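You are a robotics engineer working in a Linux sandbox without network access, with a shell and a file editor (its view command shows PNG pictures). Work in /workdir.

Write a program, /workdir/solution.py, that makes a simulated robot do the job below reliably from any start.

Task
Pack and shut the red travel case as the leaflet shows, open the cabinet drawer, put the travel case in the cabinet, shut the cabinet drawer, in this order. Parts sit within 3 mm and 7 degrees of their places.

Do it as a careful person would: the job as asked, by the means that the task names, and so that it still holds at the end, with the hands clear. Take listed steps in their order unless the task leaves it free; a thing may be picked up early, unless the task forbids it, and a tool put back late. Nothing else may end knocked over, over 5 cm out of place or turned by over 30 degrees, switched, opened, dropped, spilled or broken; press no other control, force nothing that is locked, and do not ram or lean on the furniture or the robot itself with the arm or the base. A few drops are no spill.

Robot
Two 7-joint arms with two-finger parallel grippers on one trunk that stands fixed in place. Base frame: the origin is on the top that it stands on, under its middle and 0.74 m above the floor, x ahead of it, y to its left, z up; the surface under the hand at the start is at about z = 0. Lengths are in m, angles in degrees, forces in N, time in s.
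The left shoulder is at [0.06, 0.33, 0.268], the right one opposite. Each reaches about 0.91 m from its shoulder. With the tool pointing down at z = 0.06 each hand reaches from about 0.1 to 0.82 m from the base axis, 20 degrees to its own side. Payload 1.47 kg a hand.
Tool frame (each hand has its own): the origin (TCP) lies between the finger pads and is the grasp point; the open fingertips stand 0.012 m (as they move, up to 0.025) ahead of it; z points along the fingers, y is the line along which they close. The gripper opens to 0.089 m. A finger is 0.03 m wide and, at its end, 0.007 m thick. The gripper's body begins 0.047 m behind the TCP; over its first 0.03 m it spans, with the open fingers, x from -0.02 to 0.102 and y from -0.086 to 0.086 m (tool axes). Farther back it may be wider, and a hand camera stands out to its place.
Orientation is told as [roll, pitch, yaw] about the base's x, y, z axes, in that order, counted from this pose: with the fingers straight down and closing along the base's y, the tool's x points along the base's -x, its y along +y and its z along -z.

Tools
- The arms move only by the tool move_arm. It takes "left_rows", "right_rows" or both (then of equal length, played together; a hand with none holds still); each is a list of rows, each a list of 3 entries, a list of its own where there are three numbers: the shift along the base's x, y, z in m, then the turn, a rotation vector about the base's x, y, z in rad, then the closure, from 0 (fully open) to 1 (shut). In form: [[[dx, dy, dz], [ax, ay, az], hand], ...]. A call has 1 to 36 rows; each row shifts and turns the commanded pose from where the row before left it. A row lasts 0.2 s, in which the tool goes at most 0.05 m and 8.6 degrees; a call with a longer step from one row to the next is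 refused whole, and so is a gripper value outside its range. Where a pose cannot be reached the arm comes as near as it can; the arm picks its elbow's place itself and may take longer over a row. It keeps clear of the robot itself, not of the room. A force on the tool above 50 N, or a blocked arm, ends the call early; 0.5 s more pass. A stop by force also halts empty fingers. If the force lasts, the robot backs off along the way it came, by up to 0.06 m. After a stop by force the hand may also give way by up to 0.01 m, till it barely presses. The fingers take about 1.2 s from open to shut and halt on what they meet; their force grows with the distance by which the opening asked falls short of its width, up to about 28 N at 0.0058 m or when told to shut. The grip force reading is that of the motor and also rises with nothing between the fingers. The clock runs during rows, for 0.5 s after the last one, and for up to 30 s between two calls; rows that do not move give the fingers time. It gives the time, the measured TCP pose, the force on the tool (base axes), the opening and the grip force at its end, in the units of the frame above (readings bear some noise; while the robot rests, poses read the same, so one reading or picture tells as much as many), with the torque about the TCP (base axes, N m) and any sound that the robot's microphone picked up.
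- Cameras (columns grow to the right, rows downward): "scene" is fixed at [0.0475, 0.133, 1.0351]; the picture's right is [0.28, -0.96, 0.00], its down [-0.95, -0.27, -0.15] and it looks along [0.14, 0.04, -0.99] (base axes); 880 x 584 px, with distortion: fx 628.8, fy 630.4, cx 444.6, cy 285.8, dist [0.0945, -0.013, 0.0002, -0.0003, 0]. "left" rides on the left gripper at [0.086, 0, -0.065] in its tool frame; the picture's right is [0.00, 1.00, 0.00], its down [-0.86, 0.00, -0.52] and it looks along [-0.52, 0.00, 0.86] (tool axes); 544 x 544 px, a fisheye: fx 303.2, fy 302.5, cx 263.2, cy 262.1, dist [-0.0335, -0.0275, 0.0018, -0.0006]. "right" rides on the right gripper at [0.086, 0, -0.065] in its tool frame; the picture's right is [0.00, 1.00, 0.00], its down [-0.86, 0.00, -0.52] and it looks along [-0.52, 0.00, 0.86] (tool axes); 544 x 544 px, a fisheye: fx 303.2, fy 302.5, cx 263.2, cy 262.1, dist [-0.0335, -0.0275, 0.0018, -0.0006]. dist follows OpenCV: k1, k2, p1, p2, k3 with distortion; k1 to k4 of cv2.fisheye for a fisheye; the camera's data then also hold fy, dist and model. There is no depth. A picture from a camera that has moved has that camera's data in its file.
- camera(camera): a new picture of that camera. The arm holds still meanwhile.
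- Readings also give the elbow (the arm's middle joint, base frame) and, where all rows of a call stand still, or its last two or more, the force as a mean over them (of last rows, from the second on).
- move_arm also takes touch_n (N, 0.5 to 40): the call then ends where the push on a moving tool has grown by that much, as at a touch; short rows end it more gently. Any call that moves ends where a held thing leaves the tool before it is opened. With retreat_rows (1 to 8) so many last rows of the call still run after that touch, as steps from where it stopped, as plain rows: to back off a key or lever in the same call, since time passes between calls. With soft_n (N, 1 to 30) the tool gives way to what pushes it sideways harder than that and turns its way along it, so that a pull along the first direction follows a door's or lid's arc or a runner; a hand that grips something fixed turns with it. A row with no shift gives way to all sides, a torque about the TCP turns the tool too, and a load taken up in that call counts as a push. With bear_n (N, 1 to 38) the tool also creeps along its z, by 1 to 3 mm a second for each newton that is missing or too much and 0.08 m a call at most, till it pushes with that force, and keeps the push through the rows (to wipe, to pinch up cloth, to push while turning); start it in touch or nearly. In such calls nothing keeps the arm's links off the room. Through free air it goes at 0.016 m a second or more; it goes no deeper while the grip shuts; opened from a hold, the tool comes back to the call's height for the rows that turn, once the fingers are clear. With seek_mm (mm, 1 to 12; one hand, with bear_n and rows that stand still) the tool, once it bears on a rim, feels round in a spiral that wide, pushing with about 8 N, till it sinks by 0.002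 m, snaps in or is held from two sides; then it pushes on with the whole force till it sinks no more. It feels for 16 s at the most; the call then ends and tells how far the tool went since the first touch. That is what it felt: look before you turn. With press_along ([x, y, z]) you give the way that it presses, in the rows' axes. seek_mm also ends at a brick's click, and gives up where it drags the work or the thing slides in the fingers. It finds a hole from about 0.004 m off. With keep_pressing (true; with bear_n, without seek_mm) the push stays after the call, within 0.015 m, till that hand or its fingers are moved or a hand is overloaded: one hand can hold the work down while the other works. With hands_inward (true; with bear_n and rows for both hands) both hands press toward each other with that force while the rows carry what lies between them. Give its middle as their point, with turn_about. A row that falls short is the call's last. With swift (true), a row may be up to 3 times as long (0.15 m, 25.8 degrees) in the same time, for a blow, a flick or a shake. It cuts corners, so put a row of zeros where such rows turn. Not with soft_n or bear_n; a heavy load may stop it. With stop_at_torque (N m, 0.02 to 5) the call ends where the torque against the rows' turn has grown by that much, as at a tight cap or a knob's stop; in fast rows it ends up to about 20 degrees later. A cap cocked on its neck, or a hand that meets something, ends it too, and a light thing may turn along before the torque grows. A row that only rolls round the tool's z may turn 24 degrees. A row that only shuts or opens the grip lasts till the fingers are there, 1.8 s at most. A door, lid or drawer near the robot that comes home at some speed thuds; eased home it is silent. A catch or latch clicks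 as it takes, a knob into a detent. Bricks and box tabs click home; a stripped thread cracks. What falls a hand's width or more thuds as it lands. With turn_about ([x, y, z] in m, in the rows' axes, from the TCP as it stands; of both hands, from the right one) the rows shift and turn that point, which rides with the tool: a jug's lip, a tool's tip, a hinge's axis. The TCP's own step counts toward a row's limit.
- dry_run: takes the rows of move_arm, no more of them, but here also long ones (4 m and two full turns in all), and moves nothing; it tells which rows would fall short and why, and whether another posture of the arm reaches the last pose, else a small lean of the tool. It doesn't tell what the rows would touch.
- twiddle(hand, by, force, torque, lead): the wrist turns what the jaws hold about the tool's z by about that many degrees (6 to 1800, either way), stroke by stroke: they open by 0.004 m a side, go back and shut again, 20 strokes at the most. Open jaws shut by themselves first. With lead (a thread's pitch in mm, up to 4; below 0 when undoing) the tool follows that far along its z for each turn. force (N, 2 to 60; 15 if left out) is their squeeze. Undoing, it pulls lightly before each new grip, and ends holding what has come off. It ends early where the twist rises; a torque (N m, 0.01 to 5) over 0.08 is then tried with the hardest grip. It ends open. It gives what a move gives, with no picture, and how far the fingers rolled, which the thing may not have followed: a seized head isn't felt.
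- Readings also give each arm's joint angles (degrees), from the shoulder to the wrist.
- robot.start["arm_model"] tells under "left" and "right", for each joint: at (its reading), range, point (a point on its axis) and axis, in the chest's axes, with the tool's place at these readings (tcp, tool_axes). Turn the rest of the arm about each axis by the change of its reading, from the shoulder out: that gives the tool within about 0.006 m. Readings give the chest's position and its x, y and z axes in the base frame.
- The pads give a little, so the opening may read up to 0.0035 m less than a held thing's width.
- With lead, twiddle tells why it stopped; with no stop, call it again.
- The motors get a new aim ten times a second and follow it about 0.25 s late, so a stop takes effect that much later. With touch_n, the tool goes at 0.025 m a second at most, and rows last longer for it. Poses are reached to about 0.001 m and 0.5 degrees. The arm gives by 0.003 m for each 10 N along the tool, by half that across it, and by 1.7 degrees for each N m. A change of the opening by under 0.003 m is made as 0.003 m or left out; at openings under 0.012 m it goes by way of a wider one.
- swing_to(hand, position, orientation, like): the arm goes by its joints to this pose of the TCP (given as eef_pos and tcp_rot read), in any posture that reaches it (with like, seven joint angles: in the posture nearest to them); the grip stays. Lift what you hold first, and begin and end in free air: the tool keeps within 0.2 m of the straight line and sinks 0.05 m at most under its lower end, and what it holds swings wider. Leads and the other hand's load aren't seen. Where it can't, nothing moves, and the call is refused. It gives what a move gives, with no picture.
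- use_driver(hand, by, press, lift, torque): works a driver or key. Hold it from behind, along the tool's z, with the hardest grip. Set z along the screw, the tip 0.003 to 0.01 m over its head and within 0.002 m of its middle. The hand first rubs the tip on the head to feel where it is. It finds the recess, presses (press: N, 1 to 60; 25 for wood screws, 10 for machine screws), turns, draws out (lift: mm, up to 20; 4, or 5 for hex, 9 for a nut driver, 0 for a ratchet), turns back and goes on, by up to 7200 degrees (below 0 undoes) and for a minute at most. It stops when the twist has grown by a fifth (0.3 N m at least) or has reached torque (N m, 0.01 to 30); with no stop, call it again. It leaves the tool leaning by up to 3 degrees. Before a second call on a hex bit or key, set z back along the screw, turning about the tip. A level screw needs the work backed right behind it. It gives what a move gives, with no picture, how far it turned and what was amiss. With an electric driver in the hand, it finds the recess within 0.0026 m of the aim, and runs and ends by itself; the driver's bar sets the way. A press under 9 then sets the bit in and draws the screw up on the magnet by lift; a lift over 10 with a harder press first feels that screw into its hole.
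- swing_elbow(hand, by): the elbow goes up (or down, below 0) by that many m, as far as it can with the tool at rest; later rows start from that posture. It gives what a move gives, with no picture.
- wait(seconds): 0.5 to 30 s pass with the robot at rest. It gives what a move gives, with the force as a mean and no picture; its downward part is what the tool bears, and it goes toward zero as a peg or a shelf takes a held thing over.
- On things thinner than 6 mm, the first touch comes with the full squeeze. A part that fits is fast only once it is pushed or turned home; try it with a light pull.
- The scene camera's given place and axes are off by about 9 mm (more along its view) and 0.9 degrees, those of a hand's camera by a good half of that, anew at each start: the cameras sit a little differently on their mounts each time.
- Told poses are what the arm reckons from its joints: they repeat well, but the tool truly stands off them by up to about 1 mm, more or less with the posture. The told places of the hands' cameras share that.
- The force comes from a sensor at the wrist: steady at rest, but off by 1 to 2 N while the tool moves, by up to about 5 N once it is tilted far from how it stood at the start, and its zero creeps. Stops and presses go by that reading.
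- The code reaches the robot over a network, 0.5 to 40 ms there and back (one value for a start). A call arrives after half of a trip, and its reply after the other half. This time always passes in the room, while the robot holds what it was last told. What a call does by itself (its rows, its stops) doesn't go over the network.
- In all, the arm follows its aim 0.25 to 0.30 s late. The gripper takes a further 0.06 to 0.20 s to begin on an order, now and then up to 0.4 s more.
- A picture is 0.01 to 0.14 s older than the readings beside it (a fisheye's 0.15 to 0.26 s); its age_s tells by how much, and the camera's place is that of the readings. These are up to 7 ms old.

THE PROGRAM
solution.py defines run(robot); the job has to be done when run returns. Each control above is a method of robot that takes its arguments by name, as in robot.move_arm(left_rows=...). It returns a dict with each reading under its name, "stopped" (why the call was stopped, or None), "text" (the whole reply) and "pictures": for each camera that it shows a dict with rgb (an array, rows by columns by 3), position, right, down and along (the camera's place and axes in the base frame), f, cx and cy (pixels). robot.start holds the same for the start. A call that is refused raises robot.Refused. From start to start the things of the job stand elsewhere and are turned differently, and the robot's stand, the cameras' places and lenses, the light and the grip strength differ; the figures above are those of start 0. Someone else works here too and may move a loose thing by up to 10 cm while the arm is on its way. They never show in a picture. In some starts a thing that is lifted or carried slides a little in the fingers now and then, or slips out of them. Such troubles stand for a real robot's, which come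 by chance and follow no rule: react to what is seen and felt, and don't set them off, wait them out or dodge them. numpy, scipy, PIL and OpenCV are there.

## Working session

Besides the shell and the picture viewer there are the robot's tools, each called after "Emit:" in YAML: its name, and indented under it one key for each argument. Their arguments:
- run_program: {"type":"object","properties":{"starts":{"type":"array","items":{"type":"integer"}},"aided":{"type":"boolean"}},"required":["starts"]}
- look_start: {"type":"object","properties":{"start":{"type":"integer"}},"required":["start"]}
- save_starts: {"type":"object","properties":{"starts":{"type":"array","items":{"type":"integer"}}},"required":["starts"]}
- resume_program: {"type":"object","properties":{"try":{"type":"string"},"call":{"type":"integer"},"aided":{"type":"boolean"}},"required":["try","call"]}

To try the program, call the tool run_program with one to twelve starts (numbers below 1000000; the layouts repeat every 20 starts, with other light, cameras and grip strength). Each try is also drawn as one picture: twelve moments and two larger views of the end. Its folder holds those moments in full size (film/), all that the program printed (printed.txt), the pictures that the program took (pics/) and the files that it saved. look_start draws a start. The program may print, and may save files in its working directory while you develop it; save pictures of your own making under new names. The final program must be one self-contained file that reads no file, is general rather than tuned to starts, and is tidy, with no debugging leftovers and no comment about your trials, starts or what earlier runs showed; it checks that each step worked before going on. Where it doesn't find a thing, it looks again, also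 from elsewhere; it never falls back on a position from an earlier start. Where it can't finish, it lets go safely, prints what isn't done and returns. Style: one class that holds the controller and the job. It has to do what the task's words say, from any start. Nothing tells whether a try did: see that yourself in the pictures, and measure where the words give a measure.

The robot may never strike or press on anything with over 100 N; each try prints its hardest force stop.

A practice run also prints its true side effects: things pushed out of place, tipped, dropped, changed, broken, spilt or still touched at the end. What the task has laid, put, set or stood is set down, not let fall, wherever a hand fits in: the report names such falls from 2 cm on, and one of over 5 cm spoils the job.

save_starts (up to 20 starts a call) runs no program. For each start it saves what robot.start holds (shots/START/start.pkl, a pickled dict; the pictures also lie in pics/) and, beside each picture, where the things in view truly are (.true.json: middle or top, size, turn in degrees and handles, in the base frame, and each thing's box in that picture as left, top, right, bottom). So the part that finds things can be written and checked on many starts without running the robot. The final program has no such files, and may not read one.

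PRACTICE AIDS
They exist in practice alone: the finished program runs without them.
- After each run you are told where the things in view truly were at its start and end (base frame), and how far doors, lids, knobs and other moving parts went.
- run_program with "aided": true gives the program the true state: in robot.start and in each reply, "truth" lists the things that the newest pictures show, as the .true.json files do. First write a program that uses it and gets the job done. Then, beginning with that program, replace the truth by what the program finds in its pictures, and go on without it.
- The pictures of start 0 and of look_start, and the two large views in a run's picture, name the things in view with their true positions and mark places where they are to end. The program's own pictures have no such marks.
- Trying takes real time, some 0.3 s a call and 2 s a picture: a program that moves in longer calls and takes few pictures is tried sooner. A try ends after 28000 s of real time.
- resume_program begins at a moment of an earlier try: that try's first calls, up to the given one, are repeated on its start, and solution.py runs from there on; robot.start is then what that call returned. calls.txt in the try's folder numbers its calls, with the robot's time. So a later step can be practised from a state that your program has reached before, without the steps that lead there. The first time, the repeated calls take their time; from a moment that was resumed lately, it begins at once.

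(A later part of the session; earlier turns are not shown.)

```bash
cd /workdir && cat dev/a_head.py dev/b_geo.py
```

```text
"""Pack the manicure set, shut its travel case and put the case away in the cabinet drawer.

Lengths are in mm and angles in degrees. A place is (x, y, yaw) on the table. A pose is
(x, y, z, yaw, pitch, roll) of a TCP: with all angles zero the fingers point down and the hand's
camera is on the side of the robot; a positive pitch raises the camera.
"""
from collections import namedtuple
from contextlib import contextmanager, suppress
from functools import partial
from itertools import product

import cv2
import numpy as np
from scipy.ndimage import gaussian_filter1d, map_coordinates
from scipy.optimize import least_squares
from scipy.spatial.transform import Rotation

Setback = RuntimeError

# ---------------------------------------------------------------------------------- the robot

SHOULDER = {'left': np.array([60., 330, 268]), 'right': np.array([60., -330, 268])}
OTHER = {'left': 'right', 'right': 'left'}
SIDE = {'left': 1, 'right': -1}
PARK = {'left': np.array([245., 680, 210, -118, 0, 0]), 'right': np.array([210., -610, 300, 118, 0, 0])}
LOOKOUTS = [('right', 300, -170), ('left', 300, 250), ('right', 330, -400), ('left', 330, 470),
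            ('right', 240, -60), ('left', 240, 100)]
COLUMNS = [(60, 330, 62), (60, -330, 62), (10, 0, 55)]  # x, y, radius
HAND_BALLS = np.array([[0, 0, 8, 17], [0, 42, -66, 30], [0, -42, -66, 30], [50, 0, -62, 24], [86, 0, -65, 21],
                       [0, 0, -120, 42], [0, 0, -180, 46], [0, 0, -247, 50]], float)  # x, y, z, radius
CAMERA = np.array([86., 0, -65])
SIGHT = np.array([-.309, 0, .951])  # the line of sight through the picture's free part
FULL_GAP = 88.8
FINGER = 7.  # thickness at the tip
PINCH = 20.5  # how far ahead of the TCP a tool is taken over from the other hand

# --------------------------------------------------------------------------------- the things

# The case's frame lies on the middle of its hinge, with y toward the lid. As the leaflet shows,
# each tool ends centred under the loop of its lane with its tip toward -x, the lid's tools first.
LOOP_X, LOOP_MOUTH = -22., -16.5
LID_FLOOR, BASE_FLOOR, RIM, HINGE, SHUT_HEIGHT = 6.7, 5., 13.4, 13.7, 27.5
HALF = 29.  # from the hinge to the middle of the shut case
RAIL_TOP = 18.
DRAWER_TRAVEL, DRAWER_FLOOR = 135., 23.5
BODY_PITCHES = (0, 12, 25)  # of a grip across the shut case

# lane: y in the case; berth: y on the rest; profile: (x, half width) from the tip to the rear;
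# grip and heel: x and height at which the fingertips hold and push the tool; feed: depth in the
# loop, first and last pitch and skew with which it is laid, so that the fingers clear the walls.
Tool = namedtuple('Tool', 'name lane floor berth length width height profile grip heel feed')
TOOLS = [
    Tool('cuticle pusher', 45.3, LID_FLOOR, -48, 80, 6, 4,
         [(-39.5, 1.2), (-34.5, 2.7), (-22.5, 1.2), (-16.5, 3), (24.5, 3), (27.5, 1.2), (34.5, 2), (40.5, .3)],
         (30, -.8), (24, 1.3), (19, -7, -2, -4.5)),
    Tool('ear pick', 28.8, LID_FLOOR, 48, 74, 5, 4,
         [(-37, .8), (-32, 2), (-29, .9), (-15, .9), (-9, 2.5), (36, 2.5), (37, 1.5)],
         (37.5, -1.8), (37, .5), (21, -7, -2.5, 0)),
    Tool('nail file', 12.3, LID_FLOOR, -16, 80, 9, 4,
         [(-40, .3), (-32, 3), (-25, 4), (-10, 4.4), (35, 4.6), (40, 2)],
         (41, -1), (39.5, .5), (20, -7.5, -2.5, 5)),
    Tool('fingernail clipper', -12.3, BASE_FLOOR, -80, 52, 10, 7,
         [(-26, 1.5), (-20, 3.2), (-10, 4.6), (0, 5), (26, 5)],
         (30, 2.7), (26, .8), (5, -10, -10, 0)),
    Tool('toenail clipper', -45.3, BASE_FLOOR, 16, 62, 12, 7,
         [(-31, 2), (-23, 4), (-12, 5.5), (0, 6), (31, 6)],
         (35, 2.7), (31, .8), (5, -8, -8, 0)),
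    Tool('tweezers', -28.8, BASE_FLOOR, 80, 78, 8, 5,
         [(-38, 1.8), (-29, 3.3), (-19, 4.1), (16, 4.1), (40, 1.3)],
         (22, -.6), (39, .5), (14, -6, -2, 0)),
]

# Boxes for keeping clear of things: half length along x, lowest y, highest y, top.
SOLIDS = {'case': [(70, -57, 57, 15)], 'shut case': [(70, -29, 29, 28)], 'rest': [(40, -100, 100, 25)],
          'cabinet': [(129, -94, 94, 92)], 'drawer': [(121, -89, 60, 77), (11, -118, -89, 55)]}


def rectangle(x0, x1, y0, y1):
    return np.array([[x0, y0], [x1, y0], [x1, y1], [x0, y1]], float)


def outline(corners, low, high, facing=1):
    """Stations (x, y, normal x, normal y, low z, high z) on the sides of a polygon."""
    stations = []
    for a, b in zip(corners, np.roll(corners, -1, 0)):
        length = np.linalg.norm(b - a)
        x, y = (b - a) / length
        stations += [[*(a + s * np.array([x, y])), facing * y, -facing * x, low, high]
                     for s in np.linspace(9, length - 9, 20 if length > 100 else 12)]
    return np.array(stations)


def leaflet_strip(up, columns, half, weight):
    """A level strip of the leaflet's leaning face, that far up from its lower edge."""
    y = .47 * up - 96.5
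    return Layer('pink', .88 * up, [rectangle(x - half, x + half, y - 5, y + 5) for x in columns], weight, 0)


# How things look from above: the cell of the finest search and layers of colour. A layer with a
# rim also asks that its colour ends at its polygons.
Layer = namedtuple('Layer', 'colour height polygons weight rim')
HALVES = [rectangle(-67.4, 67.4, 3.15, 54.2), rectangle(-67.4, 67.4, -54.2, -3.15)]
CABINET_TOP = rectangle(-126, 126, -91.5, 91.5)
PATTERNS = {
    'case': (1, [Layer('red', 11, HALVES, 1, 10), Layer('black', 10, [rectangle(-27, -17, -52, 52)], .3, 0)]),
    'shut case': (1, [Layer('red', 22, [rectangle(-69, 69, -27.5, 27.5)], 1, 10)]),
    'rest': (1, [Layer('brown', 6, [rectangle(-40, 40, -100, 100)], 1, 10),
                 Layer('blue', 22, [rectangle(-36, 36, 77, 83)], .3, 0)]),
    'cabinet': (2, [Layer('orange', 92, [CABINET_TOP], 1, 25)]),
    'drawer': (.5, [Layer('warm', 73, [rectangle(-110, 110, 0, 6)], 1, 0),
                    Layer('warm', 73, [rectangle(-110, 110, -6, 0)], -1, 0)]),
    'knob': (.5, [Layer('brass', 44, [rectangle(-11, 11, -6, 6)], 1, 4)]),
    'leaflet': (2, [leaflet_strip(up, (-133, 0, 133), 45, .25) for up in (48, 95, 172, 205)]
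                + [leaflet_strip(up, (0,), 200, -.3) for up in (8, 137)]
                + [leaflet_strip(up, (-200, -67, 67, 200), 8, -.3) for up in (72, 190)]),
}
PATTERNS.update({tool.name: (.4, [Layer('blue' if tool.name == 'tweezers' else 'light', .7 * tool.height, [
    np.array(tool.profile + [(x, -y) for x, y in tool.profile[::-1]], float)], 1, 2)]) for tool in TOOLS})

SPREADS = {'cabinet': 80, 'leaflet': 60}  # how far these may be turned from facing the robot

# Sharp edges for exact fits: the colour that ends at them, and their stations.
EDGES = {'case': ('green', np.vstack([outline(half, 11.7, RIM, -1) for half in HALVES])),
         'cabinet': ('orange', np.array([s for s in outline(CABINET_TOP, 86, 92) if s[1] < 30]))}


# ----------------------------------------------------------------------------------- geometry

def at(place, x=0., y=0., z=0., yaw=0., pitch=0., roll=0.):
    """Poses given in the frame of a place, in the base frame. All arguments broadcast."""
    place = np.asarray(place, float)
    cos, sin = np.cos(np.radians(place[..., 2])), np.sin(np.radians(place[..., 2]))
    return np.stack(np.broadcast_arrays(place[..., 0] + cos * x - sin * y, place[..., 1] + sin * x + cos * y,
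                                        z, place[..., 2] + yaw, pitch, roll), -1)


def shifted(place, x=0., y=0., yaw=0.):
    return at(place, x, y, 0., yaw)[..., [0, 1, 3]]


def local(place, points):
    """x and y of points in the frame of a place."""
    cos, sin = np.cos(np.radians(place[..., 2])), np.sin(np.radians(place[..., 2]))
    x, y = points[..., 0] - place[..., 0], points[..., 1] - place[..., 1]
    return cos * x + sin * y, cos * y - sin * x


def axes(pose):
    turn = Rotation.from_euler('ZYX', pose[..., 3:].reshape(-1, 3), degrees=True)
    return (turn.as_matrix() * [-1, 1, -1]).reshape(pose.shape[:-1] + (3, 3))


def by(pose, point):
    """The pose that brings this point of the tool frame to where `pose` has the TCP."""
    return np.concatenate([pose[..., :3] - axes(pose) @ np.asarray(point, float), pose[..., 3:]], -1)


def raised(pose, height):
    return pose + np.multiply.outer(height, [0, 0, 1, 0, 0, 0])


def wrap(angle):
    return (angle + 180) % 360 - 180


def ramp(value, zero, one):
    return np.clip((value - zero) / (one - zero), 0, 1)


def dot(a, b):
    return (a * b).sum(-1)


def unit(vector):
    return vector / (np.linalg.norm(vector, axis=-1, keepdims=True) + 1e-9)


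def grid(*values):
    """All combinations of the values, one array for each argument."""
    return np.array(list(product(*values)), float).T


def fingertip(gap):
    """How far the fingertips stand ahead of the TCP."""
    return 25.2 - (gap - 18) ** 2 / 390


def footprint(name, place):
    """Points on the table around a thing."""
    half, y0, y1, _ = SOLIDS[name][0]
    x, y = grid(np.linspace(-half, half, 4), np.linspace(y0, y1, 4))
    return at(np.asarray(place)[..., None, :], x, y)[..., :3]


def distance(points, name, place):
    """From points to a thing; below zero inside it."""
    x, y = local(place, points)
    z = points[..., 2] + 0 * x
    if name == 'leaflet':
        return np.max([abs(x) - 210, z - 265, .47 * z - .88 * (y + 97)], 0)
    sides = np.array([[abs(x) - half, np.maximum(y0 - y, y - y1), z - top] for half, y0, y1, top in SOLIDS[name]])
    return (np.linalg.norm(np.maximum(sides, 0), axis=1) + np.minimum(sides.max(1), 0)).min(0)


def clearance(points, things, columns=COLUMNS):
    """From points to the nearest of these things and the robot's columns."""
    shoulder = 15 * ramp(points[..., 2], 110, 150)
    return np.min([np.hypot(points[..., 0] - x, points[..., 1] - y) - radius - shoulder for x, y, radius in columns]
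                  + [distance(points, name, place) for name, place in things.items()], 0)


def relief(case, rest):
    """What a dropped tool can come to lie on, as boxes (place, x0, x1, y0, y1, low, high)."""
    return ([(case, -70, 70, -57, 0, 0, BASE_FLOOR), (case, -70, 70, 0, 57, 0, LID_FLOOR)]
            + [(case, x - 2, x + 2, -56, 56, 0, RIM) for x in (-68.5, 68.5)]
            + [(case, -69, 69, y - half, y + half, 0, RIM) for y, half in ((-55.5, 2), (0, 3), (55.5, 2))]
            + [(rest, -40, 40, -100, 100, 0, 6)] + [(rest, x - 3, x + 3, -100, 100, 0, RAIL_TOP) for x in (-17.5, 17.5)])


def ground(points, boxes):
    """The height of what lies under points."""
    heights = []
    for place, x0, x1, y0, y1, _, high in boxes:
        x, y = local(place, points)
        heights.append(high * ((x0 < x) & (x < x1) & (y0 < y) & (y < y1)))
    return np.max(heights, 0)


def settled(places, length, boxes):
    """The height of the middle and the rise per mm of rods (x, y, yaw, point of balance) that lie on boxes."""
    x, balance = np.linspace(2, length / 2, 11), places[:, 3:]
    before, behind = (ground(at(places[:, None], np.clip(balance + side * x, -length / 2, length / 2)), boxes)
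                      for side in (-1, 1))
    rise = (behind[:, None] - before[..., None]) / (x + x[:, None])
    height = (before[..., None] + rise * x[:, None]).reshape(len(places), -1)
    rise = rise.reshape(height.shape)[np.arange(len(places)), height.argmax(1)]
    return height.max(1) - rise * balance[:, 0], rise


def hand_balls(pose, load=()):
    """Centres and radii of balls that cover a hand and the points that it holds (tool frame)."""
    balls = np.array([*HAND_BALLS, *([*point, 0] for point in load)])
    return pose[..., None, :3] + np.einsum('...ij,kj->...ki', axes(pose), balls[:, :3]), balls[:, 3]


def hand_clearance(pose, things, load=(), columns=()):
    """From a hand to the nearest thing or column."""
    centres, radii = hand_balls(pose, load)
    return (clearance(centres, things, columns) - radii).min(-1)


def hands_apart(poses, other):
    (centres, radii), (others, _) = hand_balls(poses), hand_balls(other)
    return (np.linalg.norm(centres[..., None, :] - others, axis=-1) - radii[:, None] - radii).min((-1, -2))


def posture(hand, pose):
    """With the elbow up: the wrist from the shoulder, the wrist's bend, and the last joint's angle."""
    frame = axes(pose)
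    ahead = frame[..., 2]
    flange = pose[..., :3] - 246.7 * ahead - SHOULDER[hand]
    forearm = flange * [1, 1, 0]
    for _ in range(5):
        outward = unit(forearm - dot(forearm, ahead)[..., None] * ahead)
        wrist = flange - 76 * outward
        span = np.linalg.norm(wrist, axis=-1, keepdims=True)
        rise = np.arcsin(unit(wrist)[..., 2:]) + np.arccos(np.clip((span ** 2 - 34786) / (595.4 * span), -1, 1))
        elbow = 297.7 * (np.cos(rise) * unit(wrist * [1, 1, 0]) + np.sin(rise) * [0, 0, 1])
        forearm = unit(wrist - elbow) - [0, 0, .2]
    bend = np.arccos(np.clip(dot(unit(forearm), ahead), -1, 1))
    twist = np.arctan2(-dot(outward, frame[..., 1]), dot(outward, frame[..., 0]))
    return wrist, np.degrees(bend), np.degrees(twist)


def room(hand, pose, things, load=()):
    """The least margin of a pose to the arm's limits, to the rest of the robot and to things."""
    wrist, bend, twist = posture(hand, pose)
    span = np.linalg.norm(wrist, axis=-1)
    columns = COLUMNS + [(*SHOULDER[OTHER[hand]][:2], 77)]
    return np.min([span - 140, 635 - span, 2 * (bend - 10), 2 * (165 - bend), 2 * (172 - abs(twist)),
                   hand_clearance(pose, things, load, columns),
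                   clearance(wrist + SHOULDER[hand], things, columns) - 52], 0)


def bearing(hand, points):
    return np.degrees(np.arctan2(points[..., 1] - SHOULDER[hand][1], points[..., 0] - SHOULDER[hand][0]))


def winding(hand, pose):
    """A pose's angles with the yaw told from the shoulder, on the branch that the last joint takes."""
    twist = posture(hand, pose)[2]
    return np.r_[twist + wrap(bearing(hand, pose) - pose[3] - 180 - twist), pose[4:]]


def routes(hand, start, goal):
    """Ways that rise from one pose, go level and sink to another, with their costs: dearer if they
    go higher or lower than the higher end, are bowed, or turn first or last instead of on the way."""
    first, last = winding(hand, start), winding(hand, goal)
    way = goal[:2] - start[:2]
    steps = np.linspace(0, 1, int(max(np.linalg.norm(way) / 40, abs(last - first).max() / 7.5)) + 2)[:, None]
    timings = [(steps, steps, 0), (np.vstack([0 * steps, steps]), np.vstack([steps, 1 + 0 * steps]), 2),
               (np.vstack([steps, 1 + 0 * steps]), np.vstack([0 * steps, steps]), 2)]
    low, high = sorted((start[2], goal[2]))
    heights = np.r_[high + np.array([0, 15, 35, 70, 120, 190, 270]), np.arange(low, high - 30, 50)]
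    for height, bow, (gone, turned, cost) in product(heights, (0, 100, -100), timings):
        points = start[:2] + gone * way + bow * np.sin(np.pi * gone) * unit(way[::-1] * [-1, 1])
        angles = first + turned * (last - first)
        angles[:, 0] = bearing(hand, points) - angles[:, 0] - 180
        up, down = (raised(end, np.arange(45, height - end[2], 45)) for end in (start, goal))
        yield (np.vstack([up, np.c_[points, np.full(len(points), height), angles], down[::-1]]),
               cost + abs(height - high) / 40 + abs(bow) / 30)
```

```bash
cd /workdir && cat dev/c_vis.py dev/d_plan.py
```

```text
# ------------------------------------------------------------------------------------- vision

def colours(rgb):
    """How much each pixel has of the colours of the things, balanced on the grey table."""
    image = cv2.GaussianBlur(rgb.astype(np.float32), (0, 0), .7) + 1
    darkest, brightest = image.min(2), image.max(2)
    grey = (darkest > .62 * brightest) & (darkest > 60)
    red, green, blue = np.moveaxis(image / (np.median(image[grey], 0) if grey.any() else 150), 2, 0)
    warm, yellow = np.log(red / green), np.log(green / blue)
    brass = ramp(yellow, .6, .9) * ramp(warm, .55, .4)
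    return {'green': green,
            'warm': ramp(warm, .1, .25),
            'red': ramp(warm, .3, .6) * ramp(yellow, .35, .15),
            'pink': ramp(warm, .08, .3) * ramp(yellow, .35, .15),
            'orange': ramp(warm, .3, .55) * ramp(yellow, .12, .35),
            'brass': brass,
            'brown': ramp(warm + yellow, 0, .1) * ramp(warm, .6, .45) * ramp(green, .65, .5),
            'blue': ramp(yellow, -.15, -.35),
            'black': ramp(warm, .6, .3) * ramp(green, .55, .4),
            'light': np.maximum(ramp(np.maximum(green, blue), .3, .55), brass)}


def make_view(picture, pose, gap, mount):
    """A hand's picture with its colours and the part of it that the gripper leaves free."""
    frame = Rotation.from_matrix([picture['right'], picture['down'], picture['along']]).as_matrix()
    view = {**picture, **colours(picture['rgb']), 'origin': 1000 * np.array(picture['position']),
            'frame': frame, 'mount': mount}
    rows, columns = np.indices(picture['rgb'].shape[:2])
    view['seen'] = np.float32((np.hypot(columns - picture['cx'], rows - picture['cy']) < 295) & (rows < 440))
    tip, inner = fingertip(gap) + 3, gap / 2 - 2
    section = [(inner, tip), (inner + 13, tip), (inner + 22, tip - 35), (85, -47), (inner, -47)]
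    for side in (1, -1):
        view['seen'] *= 1 - covered(view, pose[:3] + [[x, side * y, z] for x in (-17, 17) for y, z in section] @ axes(pose).T)
    return view


def covered(view, corners):
    """The pixels that a body with these corners covers."""
    return cv2.fillConvexPoly(0 * view['seen'], cv2.convexHull(np.int32(project(view, corners))), 1)


def masked(view, keep):
    return {**view, 'seen': view['seen'] * keep}


def on_red(view):
    """A view in which whatever is not the case's lining counts as a tool's colour."""
    return {**view, 'light': 1 - view['red'], 'blue': 1 - view['red']}


def project(view, points):
    """Fisheye pixels of points; the view's mount corrects the camera's told place and axes."""
    turn = Rotation.from_rotvec(np.radians(view['mount'][3:])).as_matrix()
    x, y, z = np.moveaxis(((points - view['origin']) @ view['frame'].T - view['mount'][:3]) @ turn, -1, 0)
    radius = np.hypot(x, y) + 1e-9
    angle = np.minimum(np.arctan2(radius, z), 1.3)
    scale = angle * np.polyval([*view['dist'][::-1], 1], angle ** 2) / radius
    return np.stack([view['f'] * x * scale + view['cx'], view['fy'] * y * scale + view['cy']], -1)


def top_view(views, colour, points):
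    """The mean colour at a grid of points, and which of them any view shows."""
    total = count = 0
    for view in views:
        pixels = project(view, points).astype(np.float32)
        seen = cv2.remap(view['seen'], pixels, None, cv2.INTER_LINEAR)
        total = total + seen * cv2.remap(view[colour].astype(np.float32), pixels, None, cv2.INTER_LINEAR)
        count = count + seen
    return total / np.maximum(count, 1), np.minimum(count, 1)


def stencils(polygons, rim, cell, radius):
    """Weights over the inside of polygons and over a rim round them."""
    inside = np.zeros((8 * radius + 4,) * 2, np.uint8)
    cv2.fillPoly(inside, [np.int32(np.round(16 * (4 * (p / cell + radius) + 1.5))) for p in polygons], 1, shift=4)
    near = cv2.distanceTransform(1 - inside, cv2.DIST_L2, 5) <= 4 * rim / cell
    masks = [cv2.resize(np.float32(mask), None, fx=.25, fy=.25, interpolation=cv2.INTER_AREA)
             for mask in (inside, near & (inside == 0))]
    return [mask / max(mask.sum(), 1) for mask in masks]


def search(views, layers, centre, reach, yaws, cell, base):
    """The place on a grid round a centre at which the layers of a pattern fit best, and its score."""
    radius = int(max(np.linalg.norm(np.vstack(layer.polygons), axis=1).max() + layer.rim
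                     for layer in layers) / cell) + 2
    far_x, far_y = np.broadcast_to(np.int32(np.divide(reach, cell)), 2)
    y, x = cell * np.mgrid[-far_y - radius:far_y + radius + 1, -far_x - radius:far_x + radius + 1]
    parts = []
    for colour, height, polygons, weight, rim in layers:
        image, seen = top_view(views, colour, at(centre, x, y, base + height)[..., :3])
        if colour == 'light':  # a light tool can't be told from the bare table behind it
            telling = 1 - cv2.morphologyEx(image, cv2.MORPH_OPEN, np.ones((int(8 / cell) * 2 + 1,) * 2))
            image, seen = image * telling, seen * telling
        inside, around = stencils(polygons, rim, cell, radius)
        parts += [(2 * image - seen, weight * inside), (image, -weight * around)] if rim else [(image, weight * inside)]
    scores = []
    for yaw in yaws:
        turn = cv2.getRotationMatrix2D((radius, radius), -float(yaw), 1)
        scores.append(sum(cv2.matchTemplate(image, cv2.warpAffine(weights, turn, weights.shape), cv2.TM_CCORR)
                          for image, weights in parts))
    k, row, column = np.unravel_index(np.argmax(scores), np.shape(scores))
    return shifted(centre, cell * (column - far_x), cell * (row - far_y), yaws[k]), scores[k][row, column]


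def match(views, name, centre, reach, spread, base=0.):
    """Where a thing is within a reach and a spread of yaw from a place, and how well it fits (up to 1)."""
    cell, layers = PATTERNS[name]
    place, _ = search(views, layers, centre, reach, np.arange(-spread, spread + 1, 5), 4 * cell, base)
    return search(views, layers, place, 6 * cell, np.arange(-5, 5.1, .5) if spread else [0], cell, base)


def silhouette(view, stations, place):
    """Pixels and pixel normals of a thing's outline as the camera sees it."""
    x, y, nx, ny, low, high = stations.T
    foot, top, along, outside = project(view, np.array([
        at(place, x, y, low), at(place, x, y, high), at(place, x - ny, y + nx, high),
        at(place, x + nx, y + ny, high)])[..., :3])
    normals = unit((along - top)[:, ::-1] * [-1, 1])
    normals *= np.sign(dot(outside - top, normals))[:, None]
    return np.where((dot(foot - top, normals) > 0)[:, None], foot, top), normals


def trace(view, name, place, span):
    """The edges that a view shows within a span of pixels from a thing's outline."""
    colour, stations = EDGES[name]
    pixels, normals = silhouette(view, stations, place)
    offsets = np.arange(-span, span + .1, .25)
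    lines = (pixels[:, None] + offsets[:, None] * normals[:, None]).T[::-1]
    fall = -4 * gaussian_filter1d(map_coordinates(view[colour], lines, order=1), 2, axis=0, order=1)
    best = fall.argmax(0)
    clear = (map_coordinates(view['seen'], lines, order=1).min(0) > .9) & (fall.max(0) > .05)
    clear &= (best > 0) & (best < len(offsets) - 1)
    return stations[clear], (pixels + offsets[best, None] * normals)[clear], normals[clear]


def solve(views, traces, place, mount, freedom, scale):
    """The place and, as far as it is free, the camera's mount that fit traced edges; and the misfit."""
    def misfits(values):
        trial = mount + freedom * values[3:] * [5, 5, 5, .5, .5, .5]
        return np.concatenate([dot(silhouette({**view, 'mount': trial}, stations, place + values[:3])[0] - marks,
                                   normals) for view, (stations, marks, normals) in zip(views, traces)]
                              + [values * np.r_[.01, .01, .01, np.full(6, .3)]])

    result = least_squares(misfits, np.zeros(9), loss='cauchy', f_scale=scale, max_nfev=10 * len(views))
    return (place + result.x[:3], mount + freedom * result.x[3:] * [5, 5, 5, .5, .5, .5],
            np.median(abs(result.fun)))


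def fit(view, name, place, freedom=0):
    """Refine a place on a thing's edges. Gives it with the traced edges, or None if they don't fit."""
    mount = view['mount']
    for span in (12, 6, 3, 2):
        edges = trace({**view, 'mount': mount}, name, place, span)
        if len(edges[0]) < 20:
            return None
        place, mount, misfit = solve([view], [edges], place, mount, freedom, max(.5, span / 5))
    return (place, edges) if misfit < .8 else None


def portrait(view, tool, places):
    """The shades on a tool that lies on the rest, and how far its blue reaches if it is blue."""
    x, y = grid(np.arange(-tool.length / 2 - 2, tool.length / 2 + 6, .5), np.linspace(-.6, .6, 5))
    points = at(places[..., None, :], x, y * np.interp(x, *np.array(tool.profile).T), RAIL_TOP + 2)
    pixels = project(view, points[..., :3]).T[::-1]
    green, blue = (map_coordinates(view[colour], pixels, order=1).T for colour in ('green', 'blue'))
    return np.stack([np.log(green) * (abs(x) < tool.length / 2 - 3), blue], -1)


def unlikeness(view, tool, place, first):
    """How much a tool differs from its first portrait, at the best small shift from a place."""
    places = shifted(place, *grid(np.arange(-3, 3.1, .25), np.arange(-.8, .9, .2), np.arange(-1, 1.1, .5)))
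    return np.sqrt(((portrait(view, tool, places) - first) ** 2).sum(-1).mean(-1)).min()


def hidden(view, place, x0, x1, y0, y1, low, high):
    """The pixels that a box covers."""
    corners, mask = rectangle(x0, x1, y0, y1), 0 * view['seen']
    x, y = np.linspace(corners, np.roll(corners, -1, 0), 12).T.reshape(2, -1)
    for z in np.linspace(low, high, 4):
        cv2.fillPoly(mask, [np.int32(project(view, at(place, x, y, z)[:, :3]).round())], 1)
    return mask


def oddities(view, case, rest, known):
    """A view in which 'light' is whatever belongs neither to the table, the case or the rest, nor
    to the known boxes. On the bare table, steel shows only by its edges."""
    board, inner = (hidden(view, rest, -x, x, -60 - x, 60 + x, 0, 6) for x in (43, 37))
    shell = hidden(view, case, -72, 72, -60, 60, 0, RIM)
    lining = sum(hidden(view, case, -65, 65, 5.5 * side, 52 * side, RIM, RIM) for side in (1, -1))
    free = view['seen'] * (1 - np.max([hidden(view, *box) for box in known], 0))
    table = free * (1 - board) * (1 - shell)
    image = np.log(view['rgb'] + 8.)
    detail = abs(cv2.GaussianBlur(image, (0, 0), 1.2) - cv2.GaussianBlur(image, (0, 0), 2.5)).max(2)
    grain = np.median(detail[table > 0])
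    edges = np.float32(cv2.erode(table, np.ones((5, 5))) * ramp(detail, 2 * grain + .002, 3 * grain + .01))
    disc = partial(cv2.getStructuringElement, cv2.MORPH_ELLIPSE)
    light = table * cv2.erode(cv2.dilate(edges, disc((15, 15))), disc((21, 21)))
    light += inner * np.maximum(view['brass'], view['light'] * (1 - view['brown'])) + lining * (1 - view['red'])
    return {**view, 'seen': free * np.minimum(table + inner + lining, 1), 'light': light}


def find_stray(views, tool, centre, reach, boxes, things):
    """The best fit of a tool to the oddities round a place, as (x, y, yaw, z, rise), and its score."""
    across, heights = np.arange(-reach - 45, reach + 46), np.arange(2, 33, 2)
    points = np.stack(np.meshgrid(centre[0] + across, centre[1] + across, heights, indexing='ij'), -1)
    evidence = 0
    for view in views:
        odd, seen = top_view([view], 'light', points.reshape(len(across), -1, 3))
        evidence += (odd - .3 * seen).reshape(points.shape[:3]) / len(views)
    evidence[clearance(points[..., 0, :], things) < 30] = -1
    x = np.linspace(-.47, .47, 16) * tool.length
    half, ends = np.interp(x, *np.array(tool.profile).T), tool.length / 2 + np.array([4, 8])
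    inside = np.r_[x, x], np.r_[half, -half] / 2
    outside = np.r_[x, x, ends, ends, -ends, -ends], np.r_[half + 3, -half - 3, np.zeros(8)]

    def evidence_at(lies, x, y):
        samples = at(lies[:, None], x / np.hypot(1, lies[:, 4:]), y, lies[:, 3:4] + x * lies[:, 4:] + tool.height / 2)
        return map_coordinates(evidence, ((samples[..., :3] - points[0, 0, 0]) / [1, 1, 2]).T, order=1, mode='nearest')

    chance = np.random.default_rng(0)
    odds = np.maximum(evidence.ravel(), 1e-3) ** 2
    places = np.c_[chance.choice(points.reshape(-1, 3), 20000, p=odds / odds.sum())[:, :2],
                   chance.uniform([centre[2] - 90, -10], [centre[2] + 90, 10], (20000, 2))]
    for spread in np.geomspace(4, .4, 7):
        lies = np.c_[places[:, :3], *settled(places, tool.length, boxes)]
        scores = evidence_at(lies, *inside).mean(0) - evidence_at(lies, *outside).clip(0).mean(0)
        best = places[np.argsort(-scores)[:100]]
        places = np.vstack([best, best.repeat(30, 0) + chance.normal(0, spread, (3000, 4))])
        places[:, 3] = np.clip(places[:, 3], -10, 10)
    return lies[scores.argmax()], scores.max()


# ----------------------------------------------------------------- where the hands have to go

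def sighting(point, span, yaw, pitch):
    """Poses from which the camera sees a point at that distance."""
    return by(at([*point[:2], 0], 0, 0, point[2], yaw, pitch), CAMERA + span * SIGHT)


def hinge_grip(case, x, flip):
    return at(case, x, 0, 34, flip)


def rest_grip(rest, end, flip):
    """Across the ends of the rails."""
    return at(rest, 0, 103 * end, 32, 90 + flip)


def withdrawal(pose, way):
    """From a grip back along the fingers, then up."""
    back = by(pose, [0, 0, way])
    return [back, raised(back, 35)]


def stray_grips(tool, lie, boxes):
    """Grips across a tool that lies anywhere, as (pose, x on the tool, gap, how far above the tool's
    underside the fingertips have to stay for what lies beside it)."""
    for x, gap, lean in product(np.linspace(-.3, .4, 8) * tool.length, tool.width + np.array([14, 7]), (0, 15, -15)):
        along, across = grid(np.linspace(-16, 16, 17), np.linspace(-1, 1, 17) * (gap / 2 + FINGER + 1))
        slope, under = -np.tan(np.radians(lean)), lie[3] + x * lie[4]
        z = max((ground(at(lie, x + along, across), boxes) - along * slope).max(), under - 3)
        for flip, pitch in ((0, lean), (180, -lean)):
            yield by(at(lie, x, 0, z, flip, pitch), [0, 0, fingertip(gap)]), x, gap, z - under - 8 * abs(lie[4] - slope)


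def spindle(hold, point):
    """For the other hand to take a held tool end on at a point of the holding hand's frame: a pose
    in front of the tool, the grip, and the grip after a quarter turn about the tool's length."""
    end_on = by(hold, np.negative(point)) - [0, 0, 0, 0, 90, 0]
    turn = Rotation.from_euler('ZYX', end_on[3:], degrees=True) * Rotation.from_euler('z', -90, degrees=True)
    poses = end_on, end_on, np.r_[end_on[:3], turn.as_euler('ZYX', degrees=True)]
    return np.array([by(pose, [0, 0, fingertip(0) + way]) for pose, way in zip(poses, (70, 0, 0))])


def holder(case, x, z):
    """With the fingertips over the case's front end, leaning away from it."""
    return by(at(case, x, 0, z, 0, -25), [0, 0, fingertip(58)])


def lid_grip(case, lifted, side):
    """With a corner of the fingertips on the lid's end wall, when the lid is lifted by that angle."""
    cos, sin = np.cos(np.radians(lifted)), np.sin(np.radians(lifted))
    pitch = side * (46 + 8 * side - lifted)
    return by(at(case, 68.7, 36 * cos + 5.2 * sin, HINGE + 36 * sin - 5.2 * cos, 90 * side, pitch),
              [-15 * side, 0, 25.2])


def lid_arcs(case, step):
    """For either way round of the hand: a pose over the lid, the grips that raise it, and two that leave it."""
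    arcs = [[lid_grip(case, lifted, side) for lifted in range(0, 103, step)] for side in (1, -1)]
    return np.array([[raised(grips[0], 40), *grips, *withdrawal(grips[-1], 18)] for grips in arcs])


def astride(case, ajar, flip):
    """The pose and gap with a finger on either side of the edge of a lid that is ajar by that angle."""
    cos, sin = np.cos(np.radians(ajar)), np.sin(np.radians(ajar))
    gap = (10 * cos + HINGE) / sin + 4
    return at(case, 35, gap / 2 - 57 * cos - 1, HINGE + 57 * sin - 10 + fingertip(gap), flip), gap


def body_grip(shut, base, flip, pitch):
    """Across the shut case, down over the walls of its lower half."""
    return by(at(shut, 0, 0, base + 8.5, flip, pitch), [0, 0, fingertip(56)])


def drawer_grips():
    """Grips in the drawer's frame, as (pose, gap before, width, least opening of the drawer)."""
    knob = [(by(at([0, 0, 0], 0, -118, 44, 90 * side, -side * lean, roll), [0, 0, 12]), 45, 22, 0)
            for side, lean, roll in product((1, -1), (10, 25), (0, 20, -20, 35, -35))]
    panel = [(by(at([0, 0, 0], x, -83.5, 64, flip, pitch), [0, 0, 25]), 30, 12, 50)
             for x, flip, pitch in product((0, 70, -70), (0, 180), (0, 25))]
    return knob + panel


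def packing_room(case, things):
    """The least margin of both hands' work at the open case."""
    work = [('left', holder(case, -72, 13)), ('right', at(case, 41, 0, 75))]
    work += [('right', at(case, x, y, 32, yaw)) for y in (-40, 40) for x, yaw in ((45, 0), (55, -90), (12, -90))]
    return np.min([room(hand, pose, things) for hand, pose in work]
                  + [clearance(footprint('case', case), things).min(-1)], 0)


def lid_room(hand, case, things):
    """The margin of a hand that raises and lowers the lid."""
    raising = room(hand, lid_arcs(case, 17), things).min(1)
    lowering = [room(hand, astride(case, 30, flip)[0], things) for flip in (0, 180)]
    return np.minimum(np.max(raising, 0), np.max(lowering, 0))


def drawer_strokes(cabinet, out, goal, things):
    """Ways to slide the drawer toward a goal as (hand, poses, gap, width, how far out at the end),
    first those that get farthest and have most room."""
    stops, strokes = np.linspace(out, goal, 12), []
    for hand, (grip, gap, width, least) in product(SIDE, drawer_grips()):
        poses = at(shifted(cabinet, 0, -stops), *grip)
        margins = np.minimum.accumulate(np.min([room(hand, poses, things), room(hand, withdrawal(poses, 45)[1], things),
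                                                np.where(stops < least, -1, 30)], 0))
        most = (margins > 0).sum()
        for count in range(most, 1, -3):
            worth = count + margins[count - 1] / 20 - abs(grip[5]) / 100
            strokes.append((-worth, (hand, poses[:count], gap, width, stops[count - 1])))
    return [stroke for _, stroke in sorted(strokes, key=lambda entry: entry[0])]


def drawer_limit(cabinet):
    """How far the drawer could come out before it meets the foot of a column of the robot."""
    stops = np.arange(2 * DRAWER_TRAVEL)
    free = np.min([distance(np.array([x, y, 0]), 'drawer', shifted(cabinet, 0, -stops)) - radius
                   for x, y, radius in COLUMNS], 0)
    return np.cumprod(free > 16).sum()


def berth_in_drawer(cabinet, out):
    """The place for the shut case at which a hand fits between the drawer's front and the cabinet."""
    return shifted(cabinet, 0, -163 + (DRAWER_TRAVEL - out) / 2)


def body_room(hand, shut, base, things):
    """The margin of the best grip across the shut case."""
    return np.max([room(hand, body_grip(shut, base, flip, pitch), things)
                   for flip, pitch in product((0, 180), BODY_PITCHES)], 0)


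def picking_room(rest, things):
    return np.min([room('right', at(rest, 35, y, z), things) for y in (-80, 0, 80) for z in (43, 90)], 0)


def sweep(start, goal):
    """Places along a straight slide, in the last but one axis."""
    return start + np.linspace(0, 1, 7)[:, None] * (goal - start)[..., None, :]


def spots(yaws):
    return grid(range(150, 451, 20), range(-260, 261, 20), yaws).T
```

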